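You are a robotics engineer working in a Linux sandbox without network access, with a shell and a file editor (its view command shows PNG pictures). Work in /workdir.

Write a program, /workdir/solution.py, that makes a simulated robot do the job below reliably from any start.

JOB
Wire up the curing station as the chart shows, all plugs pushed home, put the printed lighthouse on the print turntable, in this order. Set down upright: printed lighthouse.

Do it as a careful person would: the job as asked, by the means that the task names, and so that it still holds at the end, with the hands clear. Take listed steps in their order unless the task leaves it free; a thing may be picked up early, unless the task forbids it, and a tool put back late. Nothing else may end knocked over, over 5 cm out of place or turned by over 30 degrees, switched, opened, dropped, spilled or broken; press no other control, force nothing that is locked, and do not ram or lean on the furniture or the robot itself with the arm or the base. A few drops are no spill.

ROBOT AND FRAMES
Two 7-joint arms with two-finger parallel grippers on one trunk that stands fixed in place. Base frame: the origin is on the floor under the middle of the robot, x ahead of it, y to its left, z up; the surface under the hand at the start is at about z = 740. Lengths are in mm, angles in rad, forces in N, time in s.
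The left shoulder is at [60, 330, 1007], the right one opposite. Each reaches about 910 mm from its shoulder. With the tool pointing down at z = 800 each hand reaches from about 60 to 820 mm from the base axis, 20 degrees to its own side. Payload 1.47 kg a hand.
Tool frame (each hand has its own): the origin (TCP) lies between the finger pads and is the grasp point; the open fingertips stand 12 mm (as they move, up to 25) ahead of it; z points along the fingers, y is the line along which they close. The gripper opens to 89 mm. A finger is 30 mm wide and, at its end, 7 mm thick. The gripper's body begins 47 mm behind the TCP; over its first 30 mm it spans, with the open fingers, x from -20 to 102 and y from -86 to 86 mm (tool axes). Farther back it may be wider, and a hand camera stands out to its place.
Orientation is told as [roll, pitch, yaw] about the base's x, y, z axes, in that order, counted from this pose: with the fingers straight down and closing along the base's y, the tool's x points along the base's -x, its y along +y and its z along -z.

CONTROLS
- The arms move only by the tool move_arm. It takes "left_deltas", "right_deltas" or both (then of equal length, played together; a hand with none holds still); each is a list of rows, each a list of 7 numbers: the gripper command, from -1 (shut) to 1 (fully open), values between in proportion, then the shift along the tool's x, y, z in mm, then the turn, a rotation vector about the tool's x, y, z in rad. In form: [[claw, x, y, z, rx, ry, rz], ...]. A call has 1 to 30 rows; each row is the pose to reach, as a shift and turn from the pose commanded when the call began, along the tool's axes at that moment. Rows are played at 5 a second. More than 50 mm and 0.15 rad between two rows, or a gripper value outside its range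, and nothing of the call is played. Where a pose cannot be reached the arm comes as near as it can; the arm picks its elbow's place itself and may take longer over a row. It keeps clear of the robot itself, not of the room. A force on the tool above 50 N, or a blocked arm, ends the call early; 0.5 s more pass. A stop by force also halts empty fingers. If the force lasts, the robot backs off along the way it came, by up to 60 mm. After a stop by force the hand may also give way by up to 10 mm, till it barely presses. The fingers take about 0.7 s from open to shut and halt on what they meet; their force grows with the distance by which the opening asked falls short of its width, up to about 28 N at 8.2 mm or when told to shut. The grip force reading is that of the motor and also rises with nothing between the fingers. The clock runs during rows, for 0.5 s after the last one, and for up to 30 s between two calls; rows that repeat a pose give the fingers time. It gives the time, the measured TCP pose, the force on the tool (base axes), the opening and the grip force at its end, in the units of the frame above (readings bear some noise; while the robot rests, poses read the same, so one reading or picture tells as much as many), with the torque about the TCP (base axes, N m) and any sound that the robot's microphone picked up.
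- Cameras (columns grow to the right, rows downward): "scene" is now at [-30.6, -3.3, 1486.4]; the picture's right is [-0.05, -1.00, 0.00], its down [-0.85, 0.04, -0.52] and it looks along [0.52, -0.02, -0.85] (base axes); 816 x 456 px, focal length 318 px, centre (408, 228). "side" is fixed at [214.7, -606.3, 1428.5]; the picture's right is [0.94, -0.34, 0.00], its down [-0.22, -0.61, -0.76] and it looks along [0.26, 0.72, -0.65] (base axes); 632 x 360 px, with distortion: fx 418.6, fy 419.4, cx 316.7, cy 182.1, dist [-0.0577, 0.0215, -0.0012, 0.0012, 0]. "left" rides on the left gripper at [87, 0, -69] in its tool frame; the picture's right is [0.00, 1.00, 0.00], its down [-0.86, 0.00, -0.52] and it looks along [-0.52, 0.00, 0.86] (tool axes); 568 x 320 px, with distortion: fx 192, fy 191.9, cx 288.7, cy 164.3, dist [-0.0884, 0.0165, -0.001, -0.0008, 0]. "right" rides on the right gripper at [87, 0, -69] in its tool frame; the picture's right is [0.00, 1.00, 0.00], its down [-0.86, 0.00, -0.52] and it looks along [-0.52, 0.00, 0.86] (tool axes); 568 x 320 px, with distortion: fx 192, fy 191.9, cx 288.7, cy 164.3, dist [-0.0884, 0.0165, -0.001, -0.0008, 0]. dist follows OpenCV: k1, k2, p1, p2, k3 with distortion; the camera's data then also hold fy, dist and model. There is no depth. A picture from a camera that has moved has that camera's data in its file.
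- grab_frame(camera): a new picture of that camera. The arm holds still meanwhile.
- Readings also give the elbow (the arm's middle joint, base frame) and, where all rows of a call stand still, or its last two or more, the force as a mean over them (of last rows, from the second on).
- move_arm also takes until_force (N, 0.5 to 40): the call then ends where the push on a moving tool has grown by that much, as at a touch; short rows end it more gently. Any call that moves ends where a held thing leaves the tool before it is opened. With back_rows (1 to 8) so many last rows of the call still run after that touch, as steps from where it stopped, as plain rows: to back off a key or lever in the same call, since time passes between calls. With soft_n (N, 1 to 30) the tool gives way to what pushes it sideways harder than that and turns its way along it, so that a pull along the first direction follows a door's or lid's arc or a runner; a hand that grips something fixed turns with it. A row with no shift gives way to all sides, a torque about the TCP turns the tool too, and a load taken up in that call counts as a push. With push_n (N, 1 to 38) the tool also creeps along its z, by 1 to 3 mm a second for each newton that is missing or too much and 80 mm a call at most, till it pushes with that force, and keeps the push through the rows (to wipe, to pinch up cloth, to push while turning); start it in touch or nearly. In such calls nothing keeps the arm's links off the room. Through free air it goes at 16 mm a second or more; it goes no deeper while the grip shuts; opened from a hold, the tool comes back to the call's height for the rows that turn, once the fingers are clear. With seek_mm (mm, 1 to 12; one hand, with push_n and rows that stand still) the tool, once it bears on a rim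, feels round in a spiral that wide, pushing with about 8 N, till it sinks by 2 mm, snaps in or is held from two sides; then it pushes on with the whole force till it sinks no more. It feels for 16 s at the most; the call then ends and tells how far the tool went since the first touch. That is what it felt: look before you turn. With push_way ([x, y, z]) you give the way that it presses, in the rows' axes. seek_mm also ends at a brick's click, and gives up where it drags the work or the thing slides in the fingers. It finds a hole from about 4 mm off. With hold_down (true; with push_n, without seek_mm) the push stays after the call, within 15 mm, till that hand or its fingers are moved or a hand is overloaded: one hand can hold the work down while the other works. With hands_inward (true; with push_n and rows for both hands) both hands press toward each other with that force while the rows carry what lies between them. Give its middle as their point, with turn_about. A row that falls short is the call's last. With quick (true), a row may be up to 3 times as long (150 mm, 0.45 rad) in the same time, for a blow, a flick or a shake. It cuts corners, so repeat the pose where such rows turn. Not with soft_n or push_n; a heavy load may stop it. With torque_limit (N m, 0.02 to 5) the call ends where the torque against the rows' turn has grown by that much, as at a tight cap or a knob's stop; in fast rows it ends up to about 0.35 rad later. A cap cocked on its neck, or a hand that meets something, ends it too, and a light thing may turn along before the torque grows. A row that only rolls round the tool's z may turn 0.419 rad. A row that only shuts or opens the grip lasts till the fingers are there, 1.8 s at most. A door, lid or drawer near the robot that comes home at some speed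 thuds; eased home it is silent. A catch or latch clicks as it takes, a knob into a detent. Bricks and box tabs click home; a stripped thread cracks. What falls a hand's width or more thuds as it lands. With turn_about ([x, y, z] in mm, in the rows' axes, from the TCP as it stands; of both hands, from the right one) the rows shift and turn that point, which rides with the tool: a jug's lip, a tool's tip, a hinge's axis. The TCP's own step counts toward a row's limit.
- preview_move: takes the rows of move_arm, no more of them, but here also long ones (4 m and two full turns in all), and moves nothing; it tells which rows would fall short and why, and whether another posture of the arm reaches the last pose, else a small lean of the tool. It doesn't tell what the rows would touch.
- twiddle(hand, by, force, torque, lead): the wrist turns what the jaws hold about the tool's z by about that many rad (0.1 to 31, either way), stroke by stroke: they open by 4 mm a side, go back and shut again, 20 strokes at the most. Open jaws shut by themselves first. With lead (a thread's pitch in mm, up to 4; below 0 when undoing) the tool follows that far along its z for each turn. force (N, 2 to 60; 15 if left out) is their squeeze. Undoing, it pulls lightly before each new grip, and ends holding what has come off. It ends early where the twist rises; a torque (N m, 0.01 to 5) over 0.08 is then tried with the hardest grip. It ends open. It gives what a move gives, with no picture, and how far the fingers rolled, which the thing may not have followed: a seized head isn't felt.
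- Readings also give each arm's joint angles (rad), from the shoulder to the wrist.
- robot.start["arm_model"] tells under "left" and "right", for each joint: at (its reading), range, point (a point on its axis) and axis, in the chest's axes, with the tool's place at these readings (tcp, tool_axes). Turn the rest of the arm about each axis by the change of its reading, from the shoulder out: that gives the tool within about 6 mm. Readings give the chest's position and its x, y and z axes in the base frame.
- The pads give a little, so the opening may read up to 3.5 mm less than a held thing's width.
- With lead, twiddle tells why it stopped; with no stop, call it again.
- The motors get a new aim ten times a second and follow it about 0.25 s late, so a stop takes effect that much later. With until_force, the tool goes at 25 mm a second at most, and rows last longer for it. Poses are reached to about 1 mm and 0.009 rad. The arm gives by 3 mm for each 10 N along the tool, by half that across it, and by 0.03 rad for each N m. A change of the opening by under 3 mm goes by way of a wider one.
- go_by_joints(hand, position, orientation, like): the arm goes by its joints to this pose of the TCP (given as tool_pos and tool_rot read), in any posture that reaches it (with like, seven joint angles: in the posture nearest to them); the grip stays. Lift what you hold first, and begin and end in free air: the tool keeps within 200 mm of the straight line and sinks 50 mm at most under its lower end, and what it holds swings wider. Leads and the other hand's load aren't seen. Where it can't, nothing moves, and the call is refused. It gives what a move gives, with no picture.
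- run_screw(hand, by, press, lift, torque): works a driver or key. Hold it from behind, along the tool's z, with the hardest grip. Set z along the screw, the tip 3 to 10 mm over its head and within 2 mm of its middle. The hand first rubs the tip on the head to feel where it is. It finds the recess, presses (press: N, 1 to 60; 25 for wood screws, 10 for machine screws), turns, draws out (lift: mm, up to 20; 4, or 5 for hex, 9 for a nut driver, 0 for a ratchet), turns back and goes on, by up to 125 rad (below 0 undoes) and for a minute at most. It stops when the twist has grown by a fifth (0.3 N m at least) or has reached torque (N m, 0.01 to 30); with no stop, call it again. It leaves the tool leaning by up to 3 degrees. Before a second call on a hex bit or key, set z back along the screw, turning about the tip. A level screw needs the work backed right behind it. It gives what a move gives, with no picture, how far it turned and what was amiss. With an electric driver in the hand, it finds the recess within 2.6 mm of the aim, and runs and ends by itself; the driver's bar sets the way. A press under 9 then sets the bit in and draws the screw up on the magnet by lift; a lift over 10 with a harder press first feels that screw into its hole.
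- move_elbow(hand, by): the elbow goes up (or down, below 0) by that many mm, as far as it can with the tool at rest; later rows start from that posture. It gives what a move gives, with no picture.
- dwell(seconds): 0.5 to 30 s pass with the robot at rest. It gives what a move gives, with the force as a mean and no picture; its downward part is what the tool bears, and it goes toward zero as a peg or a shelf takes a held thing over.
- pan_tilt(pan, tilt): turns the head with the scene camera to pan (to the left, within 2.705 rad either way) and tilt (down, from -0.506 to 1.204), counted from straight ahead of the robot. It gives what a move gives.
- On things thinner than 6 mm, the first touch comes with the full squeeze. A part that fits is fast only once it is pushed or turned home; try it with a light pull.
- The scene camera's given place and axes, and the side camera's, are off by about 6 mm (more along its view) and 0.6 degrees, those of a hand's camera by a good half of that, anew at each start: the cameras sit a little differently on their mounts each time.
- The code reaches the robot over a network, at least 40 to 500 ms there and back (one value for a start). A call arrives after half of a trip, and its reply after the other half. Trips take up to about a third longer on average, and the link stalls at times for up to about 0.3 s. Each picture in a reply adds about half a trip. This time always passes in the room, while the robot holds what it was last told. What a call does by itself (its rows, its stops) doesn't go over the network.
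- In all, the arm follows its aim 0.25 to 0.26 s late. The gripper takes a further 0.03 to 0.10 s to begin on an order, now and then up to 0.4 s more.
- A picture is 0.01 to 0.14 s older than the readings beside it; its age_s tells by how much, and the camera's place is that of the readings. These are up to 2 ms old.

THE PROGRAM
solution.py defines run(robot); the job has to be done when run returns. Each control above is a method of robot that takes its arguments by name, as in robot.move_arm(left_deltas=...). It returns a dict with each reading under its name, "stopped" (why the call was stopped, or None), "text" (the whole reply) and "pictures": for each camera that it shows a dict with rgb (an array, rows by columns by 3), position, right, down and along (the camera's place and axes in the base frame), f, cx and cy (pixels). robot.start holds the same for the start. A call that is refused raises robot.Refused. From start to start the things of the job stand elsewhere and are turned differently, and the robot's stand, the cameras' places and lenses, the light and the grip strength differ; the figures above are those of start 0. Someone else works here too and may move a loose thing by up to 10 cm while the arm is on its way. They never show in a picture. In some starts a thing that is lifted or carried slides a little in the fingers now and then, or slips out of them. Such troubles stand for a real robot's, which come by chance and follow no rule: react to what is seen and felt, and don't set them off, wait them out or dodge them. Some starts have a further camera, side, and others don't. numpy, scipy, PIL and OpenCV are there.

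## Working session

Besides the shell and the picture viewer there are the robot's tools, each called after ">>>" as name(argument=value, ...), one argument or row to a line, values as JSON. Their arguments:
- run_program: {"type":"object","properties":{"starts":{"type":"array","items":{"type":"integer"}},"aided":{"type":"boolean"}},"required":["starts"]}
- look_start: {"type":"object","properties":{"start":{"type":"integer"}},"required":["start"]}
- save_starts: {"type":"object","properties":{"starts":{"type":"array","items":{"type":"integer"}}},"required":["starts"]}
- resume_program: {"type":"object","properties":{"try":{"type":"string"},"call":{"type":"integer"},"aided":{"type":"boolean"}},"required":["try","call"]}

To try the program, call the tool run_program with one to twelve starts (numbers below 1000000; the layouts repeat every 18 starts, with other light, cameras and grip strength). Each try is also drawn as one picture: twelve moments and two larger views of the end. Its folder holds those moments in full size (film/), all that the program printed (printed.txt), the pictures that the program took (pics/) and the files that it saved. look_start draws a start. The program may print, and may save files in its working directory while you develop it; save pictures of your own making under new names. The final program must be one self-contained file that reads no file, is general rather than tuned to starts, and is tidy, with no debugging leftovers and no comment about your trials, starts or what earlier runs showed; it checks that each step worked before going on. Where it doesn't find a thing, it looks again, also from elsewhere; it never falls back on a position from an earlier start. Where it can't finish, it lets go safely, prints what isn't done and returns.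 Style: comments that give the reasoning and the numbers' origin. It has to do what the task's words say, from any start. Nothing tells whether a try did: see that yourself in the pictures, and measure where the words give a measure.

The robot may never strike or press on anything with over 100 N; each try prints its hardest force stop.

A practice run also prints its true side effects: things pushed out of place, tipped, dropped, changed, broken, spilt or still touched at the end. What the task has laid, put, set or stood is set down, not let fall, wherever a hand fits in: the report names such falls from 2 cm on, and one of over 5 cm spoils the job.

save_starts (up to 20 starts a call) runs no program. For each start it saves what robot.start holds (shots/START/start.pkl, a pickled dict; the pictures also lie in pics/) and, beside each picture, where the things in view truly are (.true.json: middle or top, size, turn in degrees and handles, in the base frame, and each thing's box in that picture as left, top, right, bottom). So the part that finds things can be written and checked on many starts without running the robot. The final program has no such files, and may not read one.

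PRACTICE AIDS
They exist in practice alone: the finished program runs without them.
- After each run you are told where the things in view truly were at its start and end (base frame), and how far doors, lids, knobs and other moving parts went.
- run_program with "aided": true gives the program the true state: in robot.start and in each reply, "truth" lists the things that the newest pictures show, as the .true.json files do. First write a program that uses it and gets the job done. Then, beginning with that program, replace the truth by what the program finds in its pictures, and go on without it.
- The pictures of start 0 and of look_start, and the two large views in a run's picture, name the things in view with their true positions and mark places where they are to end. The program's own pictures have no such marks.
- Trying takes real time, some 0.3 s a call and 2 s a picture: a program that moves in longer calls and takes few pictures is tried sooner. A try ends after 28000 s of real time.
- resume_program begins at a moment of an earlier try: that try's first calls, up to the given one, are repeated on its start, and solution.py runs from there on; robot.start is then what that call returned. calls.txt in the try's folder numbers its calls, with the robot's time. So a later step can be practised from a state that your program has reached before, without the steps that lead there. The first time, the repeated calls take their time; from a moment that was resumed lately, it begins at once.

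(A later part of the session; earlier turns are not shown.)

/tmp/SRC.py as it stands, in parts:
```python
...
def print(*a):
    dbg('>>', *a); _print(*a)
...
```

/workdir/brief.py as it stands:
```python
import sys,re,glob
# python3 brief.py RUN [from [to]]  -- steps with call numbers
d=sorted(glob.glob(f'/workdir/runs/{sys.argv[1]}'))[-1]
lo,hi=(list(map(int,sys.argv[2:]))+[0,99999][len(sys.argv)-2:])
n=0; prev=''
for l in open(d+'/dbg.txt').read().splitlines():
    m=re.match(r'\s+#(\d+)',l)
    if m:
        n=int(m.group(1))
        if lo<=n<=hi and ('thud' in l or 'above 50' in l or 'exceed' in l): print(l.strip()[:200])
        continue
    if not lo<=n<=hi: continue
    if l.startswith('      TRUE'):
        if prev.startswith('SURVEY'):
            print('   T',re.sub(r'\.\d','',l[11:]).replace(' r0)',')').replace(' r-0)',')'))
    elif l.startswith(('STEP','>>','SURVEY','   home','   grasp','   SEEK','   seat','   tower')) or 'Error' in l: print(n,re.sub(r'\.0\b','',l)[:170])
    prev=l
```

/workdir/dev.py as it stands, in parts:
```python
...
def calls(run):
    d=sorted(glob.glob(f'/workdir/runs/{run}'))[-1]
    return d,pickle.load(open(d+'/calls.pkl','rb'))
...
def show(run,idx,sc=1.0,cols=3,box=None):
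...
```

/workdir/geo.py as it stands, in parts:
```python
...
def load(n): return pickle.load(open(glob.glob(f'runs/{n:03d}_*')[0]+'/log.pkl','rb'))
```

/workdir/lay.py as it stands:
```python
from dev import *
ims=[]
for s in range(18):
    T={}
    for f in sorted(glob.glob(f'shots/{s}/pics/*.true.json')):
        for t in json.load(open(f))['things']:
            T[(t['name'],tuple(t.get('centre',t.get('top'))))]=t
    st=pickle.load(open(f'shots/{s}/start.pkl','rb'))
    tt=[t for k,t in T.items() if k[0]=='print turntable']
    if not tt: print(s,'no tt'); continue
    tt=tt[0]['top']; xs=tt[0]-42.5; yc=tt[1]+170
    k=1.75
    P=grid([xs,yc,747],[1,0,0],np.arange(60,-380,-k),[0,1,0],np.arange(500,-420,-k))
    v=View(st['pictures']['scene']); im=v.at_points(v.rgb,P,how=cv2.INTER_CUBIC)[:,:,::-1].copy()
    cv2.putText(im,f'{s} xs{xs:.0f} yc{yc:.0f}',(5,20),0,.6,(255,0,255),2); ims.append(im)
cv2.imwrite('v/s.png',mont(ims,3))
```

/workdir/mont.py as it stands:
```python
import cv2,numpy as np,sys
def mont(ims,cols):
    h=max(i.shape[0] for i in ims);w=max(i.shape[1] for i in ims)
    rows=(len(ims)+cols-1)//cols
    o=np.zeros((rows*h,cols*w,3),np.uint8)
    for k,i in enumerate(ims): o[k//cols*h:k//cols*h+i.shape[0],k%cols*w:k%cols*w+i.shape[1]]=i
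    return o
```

```bash
cd /workdir && python3 brief.py 006_start9 | grep -v -e '   SEEK' | cut -c1-175 | head -110
```

```text
23    tower [((-162.5 319.6 -0 y0 r90), 0.89)]
26    tower (-162.5 319.1 -0 y0 r90) 0.87
28    tower (-162.6 319.4 -0 y0 r90) 0.9
36    tower set (-198.4 388.9 -0 y0 r90) 0.88
39 SURVEY filled []
   T r(-160 95 6 y4) r(-155 29 6 y4) g(-119 -171 6 y-6) g(-126 -237 6 y-6) b(-84 218 6 y-22) b(-109 156 6 y-22) y(-127 -27 6 y22) y(-103 -88 6 y22)
39 STEP left red (-159.3 96.7 6.4 y4 r1) to 290 cost 1.22
42    grasp 0 24 (-7 0 20.2 y0 r5) covered False
52    home True depth -1.3
57 SURVEY filled [290]
   T r(-14 289 35 y0) r(-148 34 6 y-71) g(-119 -171 6 y-6) g(-126 -237 6 y-6) b(-84 218 6 y-22) b(-109 156 6 y-22) y(-127 -27 6 y22) y(-103 -88 6 y22)
57 STEP right yellow (-102.8 -88.4 6.2 y21 r1) to -290 cost 1.27
60    grasp 0 24 (-7 -0 20.2 y-0 r5) covered False
70    home False depth 12.3
70 >> The yellow plug did not go in.
78 SURVEY filled [290]
   T r(-14 289 35 y0) r(-148 34 6 y-71) g(-119 -171 6 y-6) g(-126 -237 6 y-6) b(-84 218 6 y-22) b(-109 156 6 y-22) y(-123 -30 6 y61) y(-107 -297 6 y-27)
78 STEP right yellow (-107.3 -297.8 5.7 y-27 r1) to -290 cost 1.23
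81    grasp 0 24 (-7 -0 20.2 y-0 r5) covered False
91 >> Trying anew: stopped in row 1 (right hand): it sank and bears again, or is held from two sides; the commanded pose is now the measured one.
98 SURVEY filled [290]
   T r(-14 289 35 y0) r(-148 34 6 y-71) g(-119 -171 6 y-6) g(-126 -237 6 y-6) b(-84 218 6 y-22) b(-109 156 6 y-22) y(-123 -31 6 y63) y(-78 -289 6 y-22)
98 STEP right yellow (-77.7 -290.6 5.3 y-21 r1) to -290 cost 1.23
101    grasp 0 24 (-7 0 20.2 y-0 r5) covered False
111 >> Trying anew: stopped in row 1 (right hand): it sank and bears again, or is held from two sides; the commanded pose is now the measured one.
118 SURVEY filled [290]
   T r(-14 289 35 y0) r(-148 34 6 y-71) g(-119 -171 6 y-5) g(-126 -237 6 y-6) b(-84 218 6 y-22) b(-109 156 6 y-22) y(-123 -31 6 y63) y(-83 -285 6 y-20)
118 STEP right red (-149 35.3 6.9 y-72 r2) to 69 cost 1.28
121    grasp 0 24 (-7 0 20.2 y0 r5) covered False
131    home True depth 0.5
136 SURVEY filled [69, 290]
   T r(-14 289 35 y0) r(-14 68 35 y-1) g(-119 -171 6 y-5) g(-126 -237 6 y-6) b(-84 218 6 y-22) b(-109 156 6 y-22) y(-123 -31 6 y63) y(-83 -285 6 y-20)
136 STEP left green (-119.6 -172.1 6 y-6 r1) to 23 cost 1.38
139    grasp 0 24 (-7 -0 20.2 y-0 r5) covered False
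149    home True depth 1
154 SURVEY filled [23, 69, 290]
   T r(-14 289 35 y0) r(-14 68 35 y-1) g(-13 22 35 y0) g(-114 -238 6 y-60) b(-84 218 6 y-22) b(-109 156 6 y-22) y(-107 16 7 y36 r3) y(-92 -276 6 y-42)
154 STEP right green (-114.5 -238.7 7.1 y-60 r4) to -170 cost 1.07
157    grasp 1.05 24 (16 -2.5 22.8 y0 r5) covered True
171 >> Trying anew: stopped in row 3 (right hand): the force on the tool passed its limit at 55 N (the readings are from after the stop); the commanded pose is now the measur
178 SURVEY filled [23, 69, 290]
   T r(-14 289 35 y0) r(-14 68 35 y-1) g(-13 22 35 y0) g(-77 -175 6 y-35) b(-84 218 6 y-22) b(-109 156 6 y-22) y(-125 34 7 y143 r3) y(-139 -120 156 y5 r3)
178 STEP right green (-76.9 -175.8 6 y-35 r2) to -170 cost 0.87
181    grasp 0 24 (-7 -0 20.2 y-0 r5) covered False
191    home True depth -0
196 SURVEY filled [-170, 23, 69, 290]
   T r(-14 289 35 y0) r(-14 68 35 y-1) g(-13 22 35 y0) g(-13 -170 35 y0 r-1) b(-84 218 6 y-22) b(-109 156 6 y-22) y(-125 15 8 y85 r8) y(-29 -322 6 y-38)
196 STEP left blue (-107.5 157.8 6.3 y-21 r0) to -23 cost 1.4
199    grasp 0 24 (-7 0 20.2 y-0 r5) covered False
209 >> Trying anew: stopped in row 1 (left hand): it sank and bears again, or is held from two sides; the commanded pose is now the measured one.
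216 SURVEY filled [-170, 23, 69, 290]
   T r(-14 289 35 y0) r(-14 68 35 y0) g(-13 22 35 y0) g(-13 -170 35 y0 r-1) b(-21 257 6 y29) b(-81 -35 9 y-53 r7) y(-124 14 7 y84 r5) y(-29 -322 6 y-38)
216 STEP right yellow (-29.2 -323.1 5.5 y-39 r3) to -290 cost 1.45
219    grasp 0.1 24 (-13 -0 20.2 y0 r5) covered False
229 >> Trying anew: stopped in row 1 (right hand): it sank and bears again, or is held from two sides; the commanded pose is now the measured one.
236 SURVEY filled [-170, 23, 69, 290]
   T r(-14 289 35 y0) r(-14 68 35 y0) g(-13 22 35 y0) g(-13 -170 35 y0 r-1) b(-21 257 6 y29) b(-80 -35 9 y-53 r11) y(-124 11 7 y75 r6) y(-71 -291 6 y-20)
236 STEP right blue (-80.5 -34.9 9.8 y-54 r-8) to -23 cost 1.7
239    grasp 0 24 (-10.3 0.2 18.9 y0 r5) covered False
249 >> Trying anew: stopped in row 1 (right hand): it sank and bears again, or is held from two sides; the commanded pose is now the measured one.
256 SURVEY filled [-170, 23, 69, 290]
   T r(-14 289 35 y0) r(-14 68 35 y0) g(-13 22 35 y0) g(-13 -170 35 y0 r-1) b(-19 258 6 y38) b(-72 -37 9 y-45 r10) y(-123 11 7 y74 r6) y(-71 -291 6 y-20)
256 STEP right yellow (-71.4 -292 5.9 y-21 r1) to -290 cost 2.88
259    grasp 0 24 (-7 -0 20.2 y0 r5) covered False
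269 >> Trying anew: stopped in row 1 (right hand): it sank and bears again, or is held from two sides; the commanded pose is now the measured one.
276 SURVEY filled [-170, 23, 69, 290]
   T r(-14 289 35 y0) r(-14 68 35 y0) g(-13 22 35 y0) g(-13 -170 35 y0 r-1) b(-19 258 6 y38) b(-72 -38 9 y-46 r10) y(-123 11 7 y72 r5) y(-81 -291 6 y-23)
276 STEP right blue (-72.8 -37.7 10.7 y-46 r-7) to -23 cost 3.23
279    grasp 0 24 (-9.6 -0.1 18.8 y-0 r5) covered False
289    home True depth -0.2
294 SURVEY filled [-170, -23, 23, 69, 290]
   T r(-14 289 35 y0) r(-14 68 35 y0) g(-13 22 35 y0) g(-13 -170 35 y0 r-1) b(-19 258 6 y41) b(-13 -23 35 y0 r-1) y(-123 11 7 y72 r5) y(-81 -291 6 y-23)
294 STEP right yellow (-80.2 -293 4.9 y-24 r1) to -290 cost 4.37
297    grasp 0 24 (-7 -0 20.2 y-0 r5) covered False
307    home False depth 16
307 >> The yellow plug did not go in.
315 SURVEY filled [-170, -23, 23, 69, 290]
   T r(-14 289 35 y0) r(-14 68 35 y0) g(-13 22 35 y0) g(-13 -170 35 y0 r-1) b(-19 258 6 y41) b(-13 -23 35 y0 r-1) y(-122 10 7 y60 r4) y(-87 -234 6 y-4)
315 STEP right yellow (-87.1 -235.2 6.1 y-5 r1) to -290 cost 1.37
318    grasp 0 24 (-7 0 20.2 y0 r5) covered False
328 >> Trying anew: stopped in row 1 (right hand): it sank and bears again, or is held from two sides; the commanded pose is now the measured one.
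335 SURVEY filled [-170, -23, 23, 69, 290]
   T r(-14 289 35 y0) r(-14 68 35 y0) g(-13 22 35 y0) g(-13 -170 35 y0 r-1) b(-19 258 6 y41) b(-13 -23 35 y0 r-1) y(-124 9 7 y63 r3) y(-77 -291 6 y-24)
335 STEP left yellow (-124.9 9.6 7.3 y65 r1) to -69 cost 4.91
338    grasp 1.15 24 (-34.9 2.5 19.4 y-0 r5) covered True
349 >> Trying anew: stopped in row 1 (left hand): it sank and bears again, or is held from two sides; the commanded pose is now the measured one.
356 SURVEY filled [-170, -23, 23, 69, 290]
   T r(-14 289 35 y0) r(-14 68 35 y0) g(-13 22 35 y0) g(-13 -170 35 y0 r-1) b(-19 258 6 y41) b(-13 -23 35 y0 r-1) y(-71 -70 6 y8) y(-78 -287 6 y-30)
356 STEP right yellow (-71.3 -70.1 6.7 y8 r2) to -69 cost 0.91
359    grasp 0 24 (-7 -0 20.2 y-0 r5) covered False
369    home True depth 0.1
374 SURVEY filled [-170, -69, -23, 23, 69, 290]
   T r(-14 289 35 y0) r(-14 68 35 y0) g(-13 22 35 y0) g(-13 -170 35 y0 r-1) b(-19 258 6 y41) b(-13 -23 35 y0 r-1) y(-13 -69 35 y0 r-1) y(-78 -286 6 y-33)
374 STEP right yellow (-78.8 -286.4 6.1 y-34 r2) to -290 cost 4.5
377    grasp 0 24 (-7 -0 20.2 y0 r5) covered False
388    home False depth 12.7
388 >> The yellow plug did not go in.
396 SURVEY filled [-170, -69, -23, 23, 69, 290]
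   T r(-14 289 35 y0) r(-14 68 35 y0) g(-13 22 35 y0) g(-13 -170 35 y0 r-1) b(-19 258 6 y41) b(-13 -23 35 y0 r-1) y(-13 -69 35 y0) y(-162 -121 148 y0 r-14)
399 SURVEY filled [-170, -69, -23, 23, 69, 290]
   T r(-14 289 35 y0) r(-14 68 35 y0) g(-13 22 35 y0) g(-13 -170 35 y0 r-1) b(-19 258 6 y41) b(-13 -23 35 y0 r-1) y(-13 -69 35 y0) y(-201 -197 181 y0 r-14)
399 ValueError: zero-size array to reduction operation maximum which has no identity
```

```bash
cd /workdir && awk '/#154 /,/#182 /' runs/006_start9/dbg.txt | grep -v option | cut -c3-170; python3 - <<'E'
from dev import *
d,C=calls('006_start9')
idx=[i for i in range(154,182) if C[i][2].get('pictures')]
print(idx)
show('006_start9',idx[:8],1.0,2)
E
```

```text
   #154 PIC right
 yellow (-107.8 17.4 7.1 y37 r-1) 0.93
 yellow (-92.1 -276.9 6.0 y-42 r1) 0.92
 green (-114.5 -238.7 7.1 y-60 r4) 0.93
 blue (-83.5 219.0 6.6 y-20 r-0) 0.9
 blue (-107.6 157.7 6.5 y-21 r0) 0.9
RVEY filled [23.0, 69.0, 290.0]
    TRUE r(-14.1 289.3 35.8 y0 r0) r(-14.0 68.3 35.8 y-1 r0) g(-13.9 22.3 35.8 y0 r0) g(-114.8 -238.7 6.8 y-60 r0) b(-84.1 218.3 6.8 y-22 r0) b(-109.0 156.3 6.8 y-22 r0
 preview every row is in reach
EP right green (-114.5 -238.7 7.1 y-60 r4) to -170.0 cost 1.07
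   #156 t304 r to (-116.5 -235.2 86.4 y-60 r8) -> (-115.5 -236.4 84.3 y-61 r8) F [0.8, 0.3, 0.4] gap 23.9   
   #157 PIC right
 3 views (-114.9 -238.2 7.6 y-60 r5)
    TRUE g(-13.9 22.3 35.8 y0 r0) g(-114.8 -238.7 6.8 y-60 r0)
 grasp 1.05 24.0 (16.0 -2.5 22.8 y0 r5) covered True
   #158 t307 r to (-110.1 -251.6 55.6 y-60 r9) -> (-110.2 -250.3 56.8 y-60 r9) F [-0.1, -0.4, -0.3] gap 23.9   
   #159 t309 r to (-110.1 -251.6 31.6 y-60 r9) -> (-109.7 -251.2 32.3 y-60 r10) F [-0.2, -0.3, 0.1] gap 23.9 {'until_force': 4.0}  
   #160 t311 r to (-116.9 -234.7 31.6 y-60 r9) -> (-116.9 -234.7 30.7 y-60 r9) F [0.9, -0.5, 1.0] gap 23.9 {'until_force': 6.0}  
   #161 PIC right
 before closing (-116.7 -227.5 6.7 y-69 r5) 0.93 miss (-10.0 4.1 1.6 y-9 r0)
   #162 t313 r to (-118.4 -223.9 30.7 y-69 r9) -> (-118.1 -224.2 31.2 y-69 r10) F [-0.7, -0.4, 0.3] gap 23.9 {'until_force': 6.0}  
   #163 PIC right
 before closing (-117.4 -217.3 5.9 y-67 r5) 0.95 miss (-10.1 2.7 1.7 y2 r-0)
   #164 t314 r to (-119.2 -213.7 31.2 y-67 r9) -> (-119.7 -214.2 31.2 y-68 r9) F [0.1, 0.0, 0.7] gap 23.9 {'until_force': 6.0}  
   #165 PIC right
 before closing (-116.3 -210.4 5.5 y-65 r5) 0.93 miss (-6.1 4.3 0.9 y2 r0)
   #166 t316 r to (-118.1 -206.9 31.2 y-65 r9) -> (-118.2 -206.9 31.5 y-65 r9) F [0.6, -0.6, 0.1] gap 23.9 {'until_force': 6.0}  
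   #167 t317 r to (-118.2 -206.9 31.5 y-65 r9) -> (-118.1 -206.2 32.1 y-65 r9) F [-0.3, 0.8, 2.4] gap 15.0   
   #168 t320 r to (-132.8 -174.5 85.0 y-65 r9) -> (-133.4 -174.0 82.6 y-65 r10) F [0.9, 0.9, -0.4] gap 15.0   
   #169 t323 r to (-54.4 -170.0 62.7 y0 r4) -> (-58.4 -170.9 64.5 y0 r4) F [-8.0, -0.1, 1.7] gap 15.0   
   #170 PIC right
 in hand (0.3 -0.0 -27.0 y0 r-4) slip (-0.5 0.9 0.0 y-0 r-0) 0.92
    TRUE g(-0.3 0.2 -25.7 y-0 r1)
   #171 t324 r to (-29.9 -170.9 62.7 y0 r4) -> (-57.5 -169.5 54.9 y0 r1) F [-2.1, -0.3, -0.8] gap 15.0  stopped in row 3 (right hand): the force on the tool passed its 
 Trying anew: stopped in row 3 (right hand): the force on the tool passed its limit at 55 N (the readings are from after the stop); the commanded pose is now the measur
   #172 t326 r to (-90.0 -169.5 54.9 y0 r1) -> (-88.6 -169.2 55.5 y0 r2) F [-0.5, 0.2, -0.1] gap 15.0   
   #173 t328 r to (-90.0 -169.5 26.5 y0 r1) -> (-90.3 -168.6 33.9 y0 r2) F [0.2, 0.2, -0.2] gap 15.0 {'until_force': 3.0} stopped in row 6 (right hand): the force on th
   #174 t330 r to (-90.3 -168.6 33.9 y0 r2) -> (-89.9 -168.5 33.5 y0 r1) F [-0.6, 0.2, -1.0] gap 23.9   
   #175 t331 r to (-89.9 -168.5 73.5 y0 r1) -> (-90.9 -169.2 71.9 y0 r1) F [0.9, 0.9, -1.0] gap 23.9   
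   #176 t333 l to (-175.0 120.0 175.0 y0 r0) -> (-174.3 118.2 176.5 y-0 r0) F [-0.1, 0.0, 0.5] gap 0.2   
   #177 PIC left
   #178 PIC right
 yellow (-125.0 35.7 6.7 y54 r-1) 0.94
 green (-76.9 -175.8 6.0 y-35 r2) 0.92
 blue (-107.6 157.8 6.3 y-21 r0) 0.9
 blue (-83.3 219.2 6.3 y-20 r-0) 0.9
RVEY filled [23.0, 69.0, 290.0]
    TRUE r(-14.1 289.3 35.8 y0 r0) r(-14.0 68.3 35.8 y-1 r0) g(-13.9 22.3 35.8 y0 r0) g(-77.8 -175.7 6.8 y-35 r0) b(-84.1 218.3 6.8 y-22 r0) b(-109.0 156.3 6.8 y-22 r0)
 preview every row is in reach
EP right green (-76.9 -175.8 6.0 y-35 r2) to -170.0 cost 0.87
   #180 t341 r to (-80.2 -173.5 86.1 y-35 r7) -> (-80.5 -174.1 85.2 y-35 r7) F [0.4, 1.7, -0.2] gap 23.9   
   #181 PIC right
 3 views (-76.9 -175.5 6.3 y-35 r3)
    TRUE g(-13.9 22.3 35.8 y0 r0) g(-77.8 -175.7 6.8 y-35 r0)
 grasp 0.0 24.0 (-7.0 -0.0 20.2 y-0 r5) covered False
   #182 t343 r to (-82.9 -171.1 51.2 y-35 r5) -> (-82.8 -171.6 51.1 y-35 r5) F [-0.4, 0.6, -0.1] gap 23.9   
[154, 157, 161, 163, 165, 170, 177, 178, 181]
```

View /workdir/v/s.png

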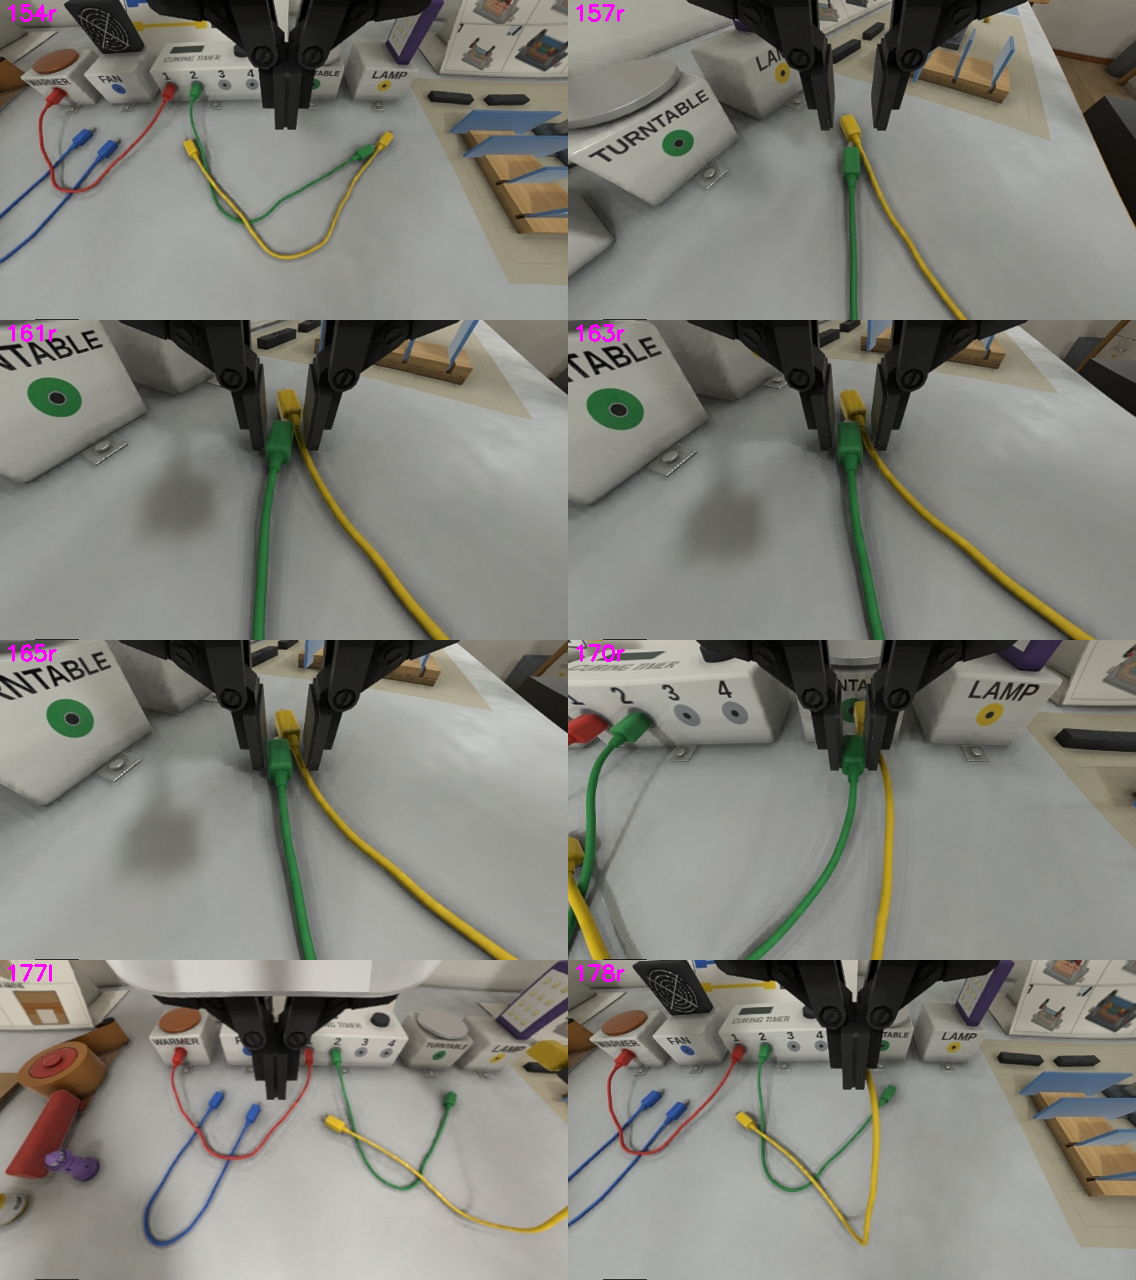

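```bash
cd /workdir && python3 lay.py && cat > t.py <<'E'
from dev import *
for s in range(18):
    T={}
    for f in sorted(glob.glob(f'shots/{s}/pics/*.true.json')):
        for t in json.load(open(f))['things']: T[(t['name'],tuple(t.get('centre',t.get('top'))))]=t
    tt=[t for k,t in T.items() if k[0]=='print turntable']
    if not tt: print(s); continue
    o=np.array([tt[0]['top'][0]-42.5,tt[0]['top'][1]+170,740])
    print(s,o[:2],'tower',[(np.array(k[1])-o)[:2] for k in T if 'lighthouse' in k[0]],' '.join('%s(%.0f %.0f)'%(k[0][0],*(np.array(k[1])-o)[:2]) for k in sorted(T,key=lambda k:-k[1][1]) if k[0].endswith('plug')))
E
python3 t.py
```

```text
0 [582.5  15. ] tower [array([-256.5,  297. ])] b(-118 254) b(-98 191) r(-192 13) y(-54 -44) r(-190 -53) y(-52 -110) g(-92 -162) g(-74 -225)
1 [583.5 -35. ] tower [array([-82.5, 307. ])] b(-186 233) b(-178 168) r(-70 113) r(-34 58) y(-100 15) y(-128 -45) g(-84 -144) g(-100 -208)
2 [683.5 -35. ] tower [array([-112.5,  357. ])] b(-172 235) b(-208 179) r(-104 150) r(-96 84) y(-80 -59) y(-54 -119) g(-114 -167) g(-100 -231)
3 [533.5 -35. ] tower [array([-165.5,  292. ])] b(-84 225) b(-68 162) r(-168 -11) y(-74 -20) r(-190 -73) y(-68 -86) g(-136 -168) g(-126 -233)
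4 [533.5  15. ] tower [array([-153.5,  154. ])] b(-30 252) b(-66 197) r(-104 65) r(-134 6) y(-64 -36) y(-104 -89) g(-84 -156) g(-68 -220)
5 [583.5 -35. ] tower [array([-62.5, 309. ])] b(-44 126) r(-136 116) b(-60 61) r(-146 51) y(-120 -34) y(-140 -97) g(-158 -158) g(-138 -221)
6 [633.5 -85. ] tower [array([-171.5,  329. ])] b(-150 161) b(-154 95) r(-50 93) r(-84 36) y(-102 -12) y(-116 -76) g(-146 -189) g(-132 -254)
7 [533.5 -35. ] tower [array([-118.5,  363. ])] b(-100 246) b(-64 193) r(-60 127) r(-102 75) y(-74 -37) y(-112 -91) g(-142 -163) g(-126 -227)
8 [533.5 -85. ] tower [array([-235.5,  338. ])] b(-144 247) b(-142 181) r(-96 105) r(-132 50) y(-104 -34) y(-116 -99) g(-120 -169) g(-90 -227)
9 [533.5  65. ] tower [array([-164.5,  319. ])] b(-84 219) b(-110 157) r(-160 96) r(-156 30) y(-128 -27) y(-104 -88) g(-120 -171) g(-128 -237)
10 [633.5  65. ] tower [array([-134.5,  322. ])] b(-182 251) b(-148 194) r(-94 83) r(-132 29) y(-30 -88) y(-62 -145) g(-96 -227) g(-80 -292)
11 [533.5 -35. ] tower [array([-143.5,  325. ])] b(-76 294) b(-60 230) r(-104 65) r(-114 -3) y(-82 -49) g(-152 -84) y(-76 -99) g(-184 -143)
12 [632.5 115. ] tower [array([-152.5,  308. ])] b(-208 146) b(-220 81) r(-110 80) r(-96 17) y(-80 -40) y(-94 -105) g(-42 -222) g(-64 -284)
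13 [533.5 -85. ] tower [array([-184.5,  154. ])] b(-74 270) b(-76 204) r(-90 133) r(-62 74) y(-38 -62) y(-20 -126) g(-70 -179) g(-96 -240)
14 [533.5 -35. ] tower [array([-104.5,  321. ])] b(-102 248) b(-62 195) r(-68 75) r(-68 9) y(-94 -85) y(-128 -143) g(-68 -208) g(-102 -265)
15 [533.5  65. ] tower [array([-189.5,  350. ])] b(-54 249) b(-74 186) r(-54 101) r(-62 35) y(-46 -93) y(-68 -155) g(-84 -228) g(-100 -292)
16 [683.5 -35. ] tower [array([-73.5, 344. ])] b(-110 237) b(-82 178) r(-64 124) r(-90 61) y(-104 -81) y(-126 -143) g(-56 -240) g(-66 -305)
17 [533.5 -35. ] tower [array([-258.5,  288. ])] b(-78 274) b(-108 215) r(-92 101) r(-62 41) y(-60 -23) y(-74 -86) g(-92 -194) g(-110 -258)
```

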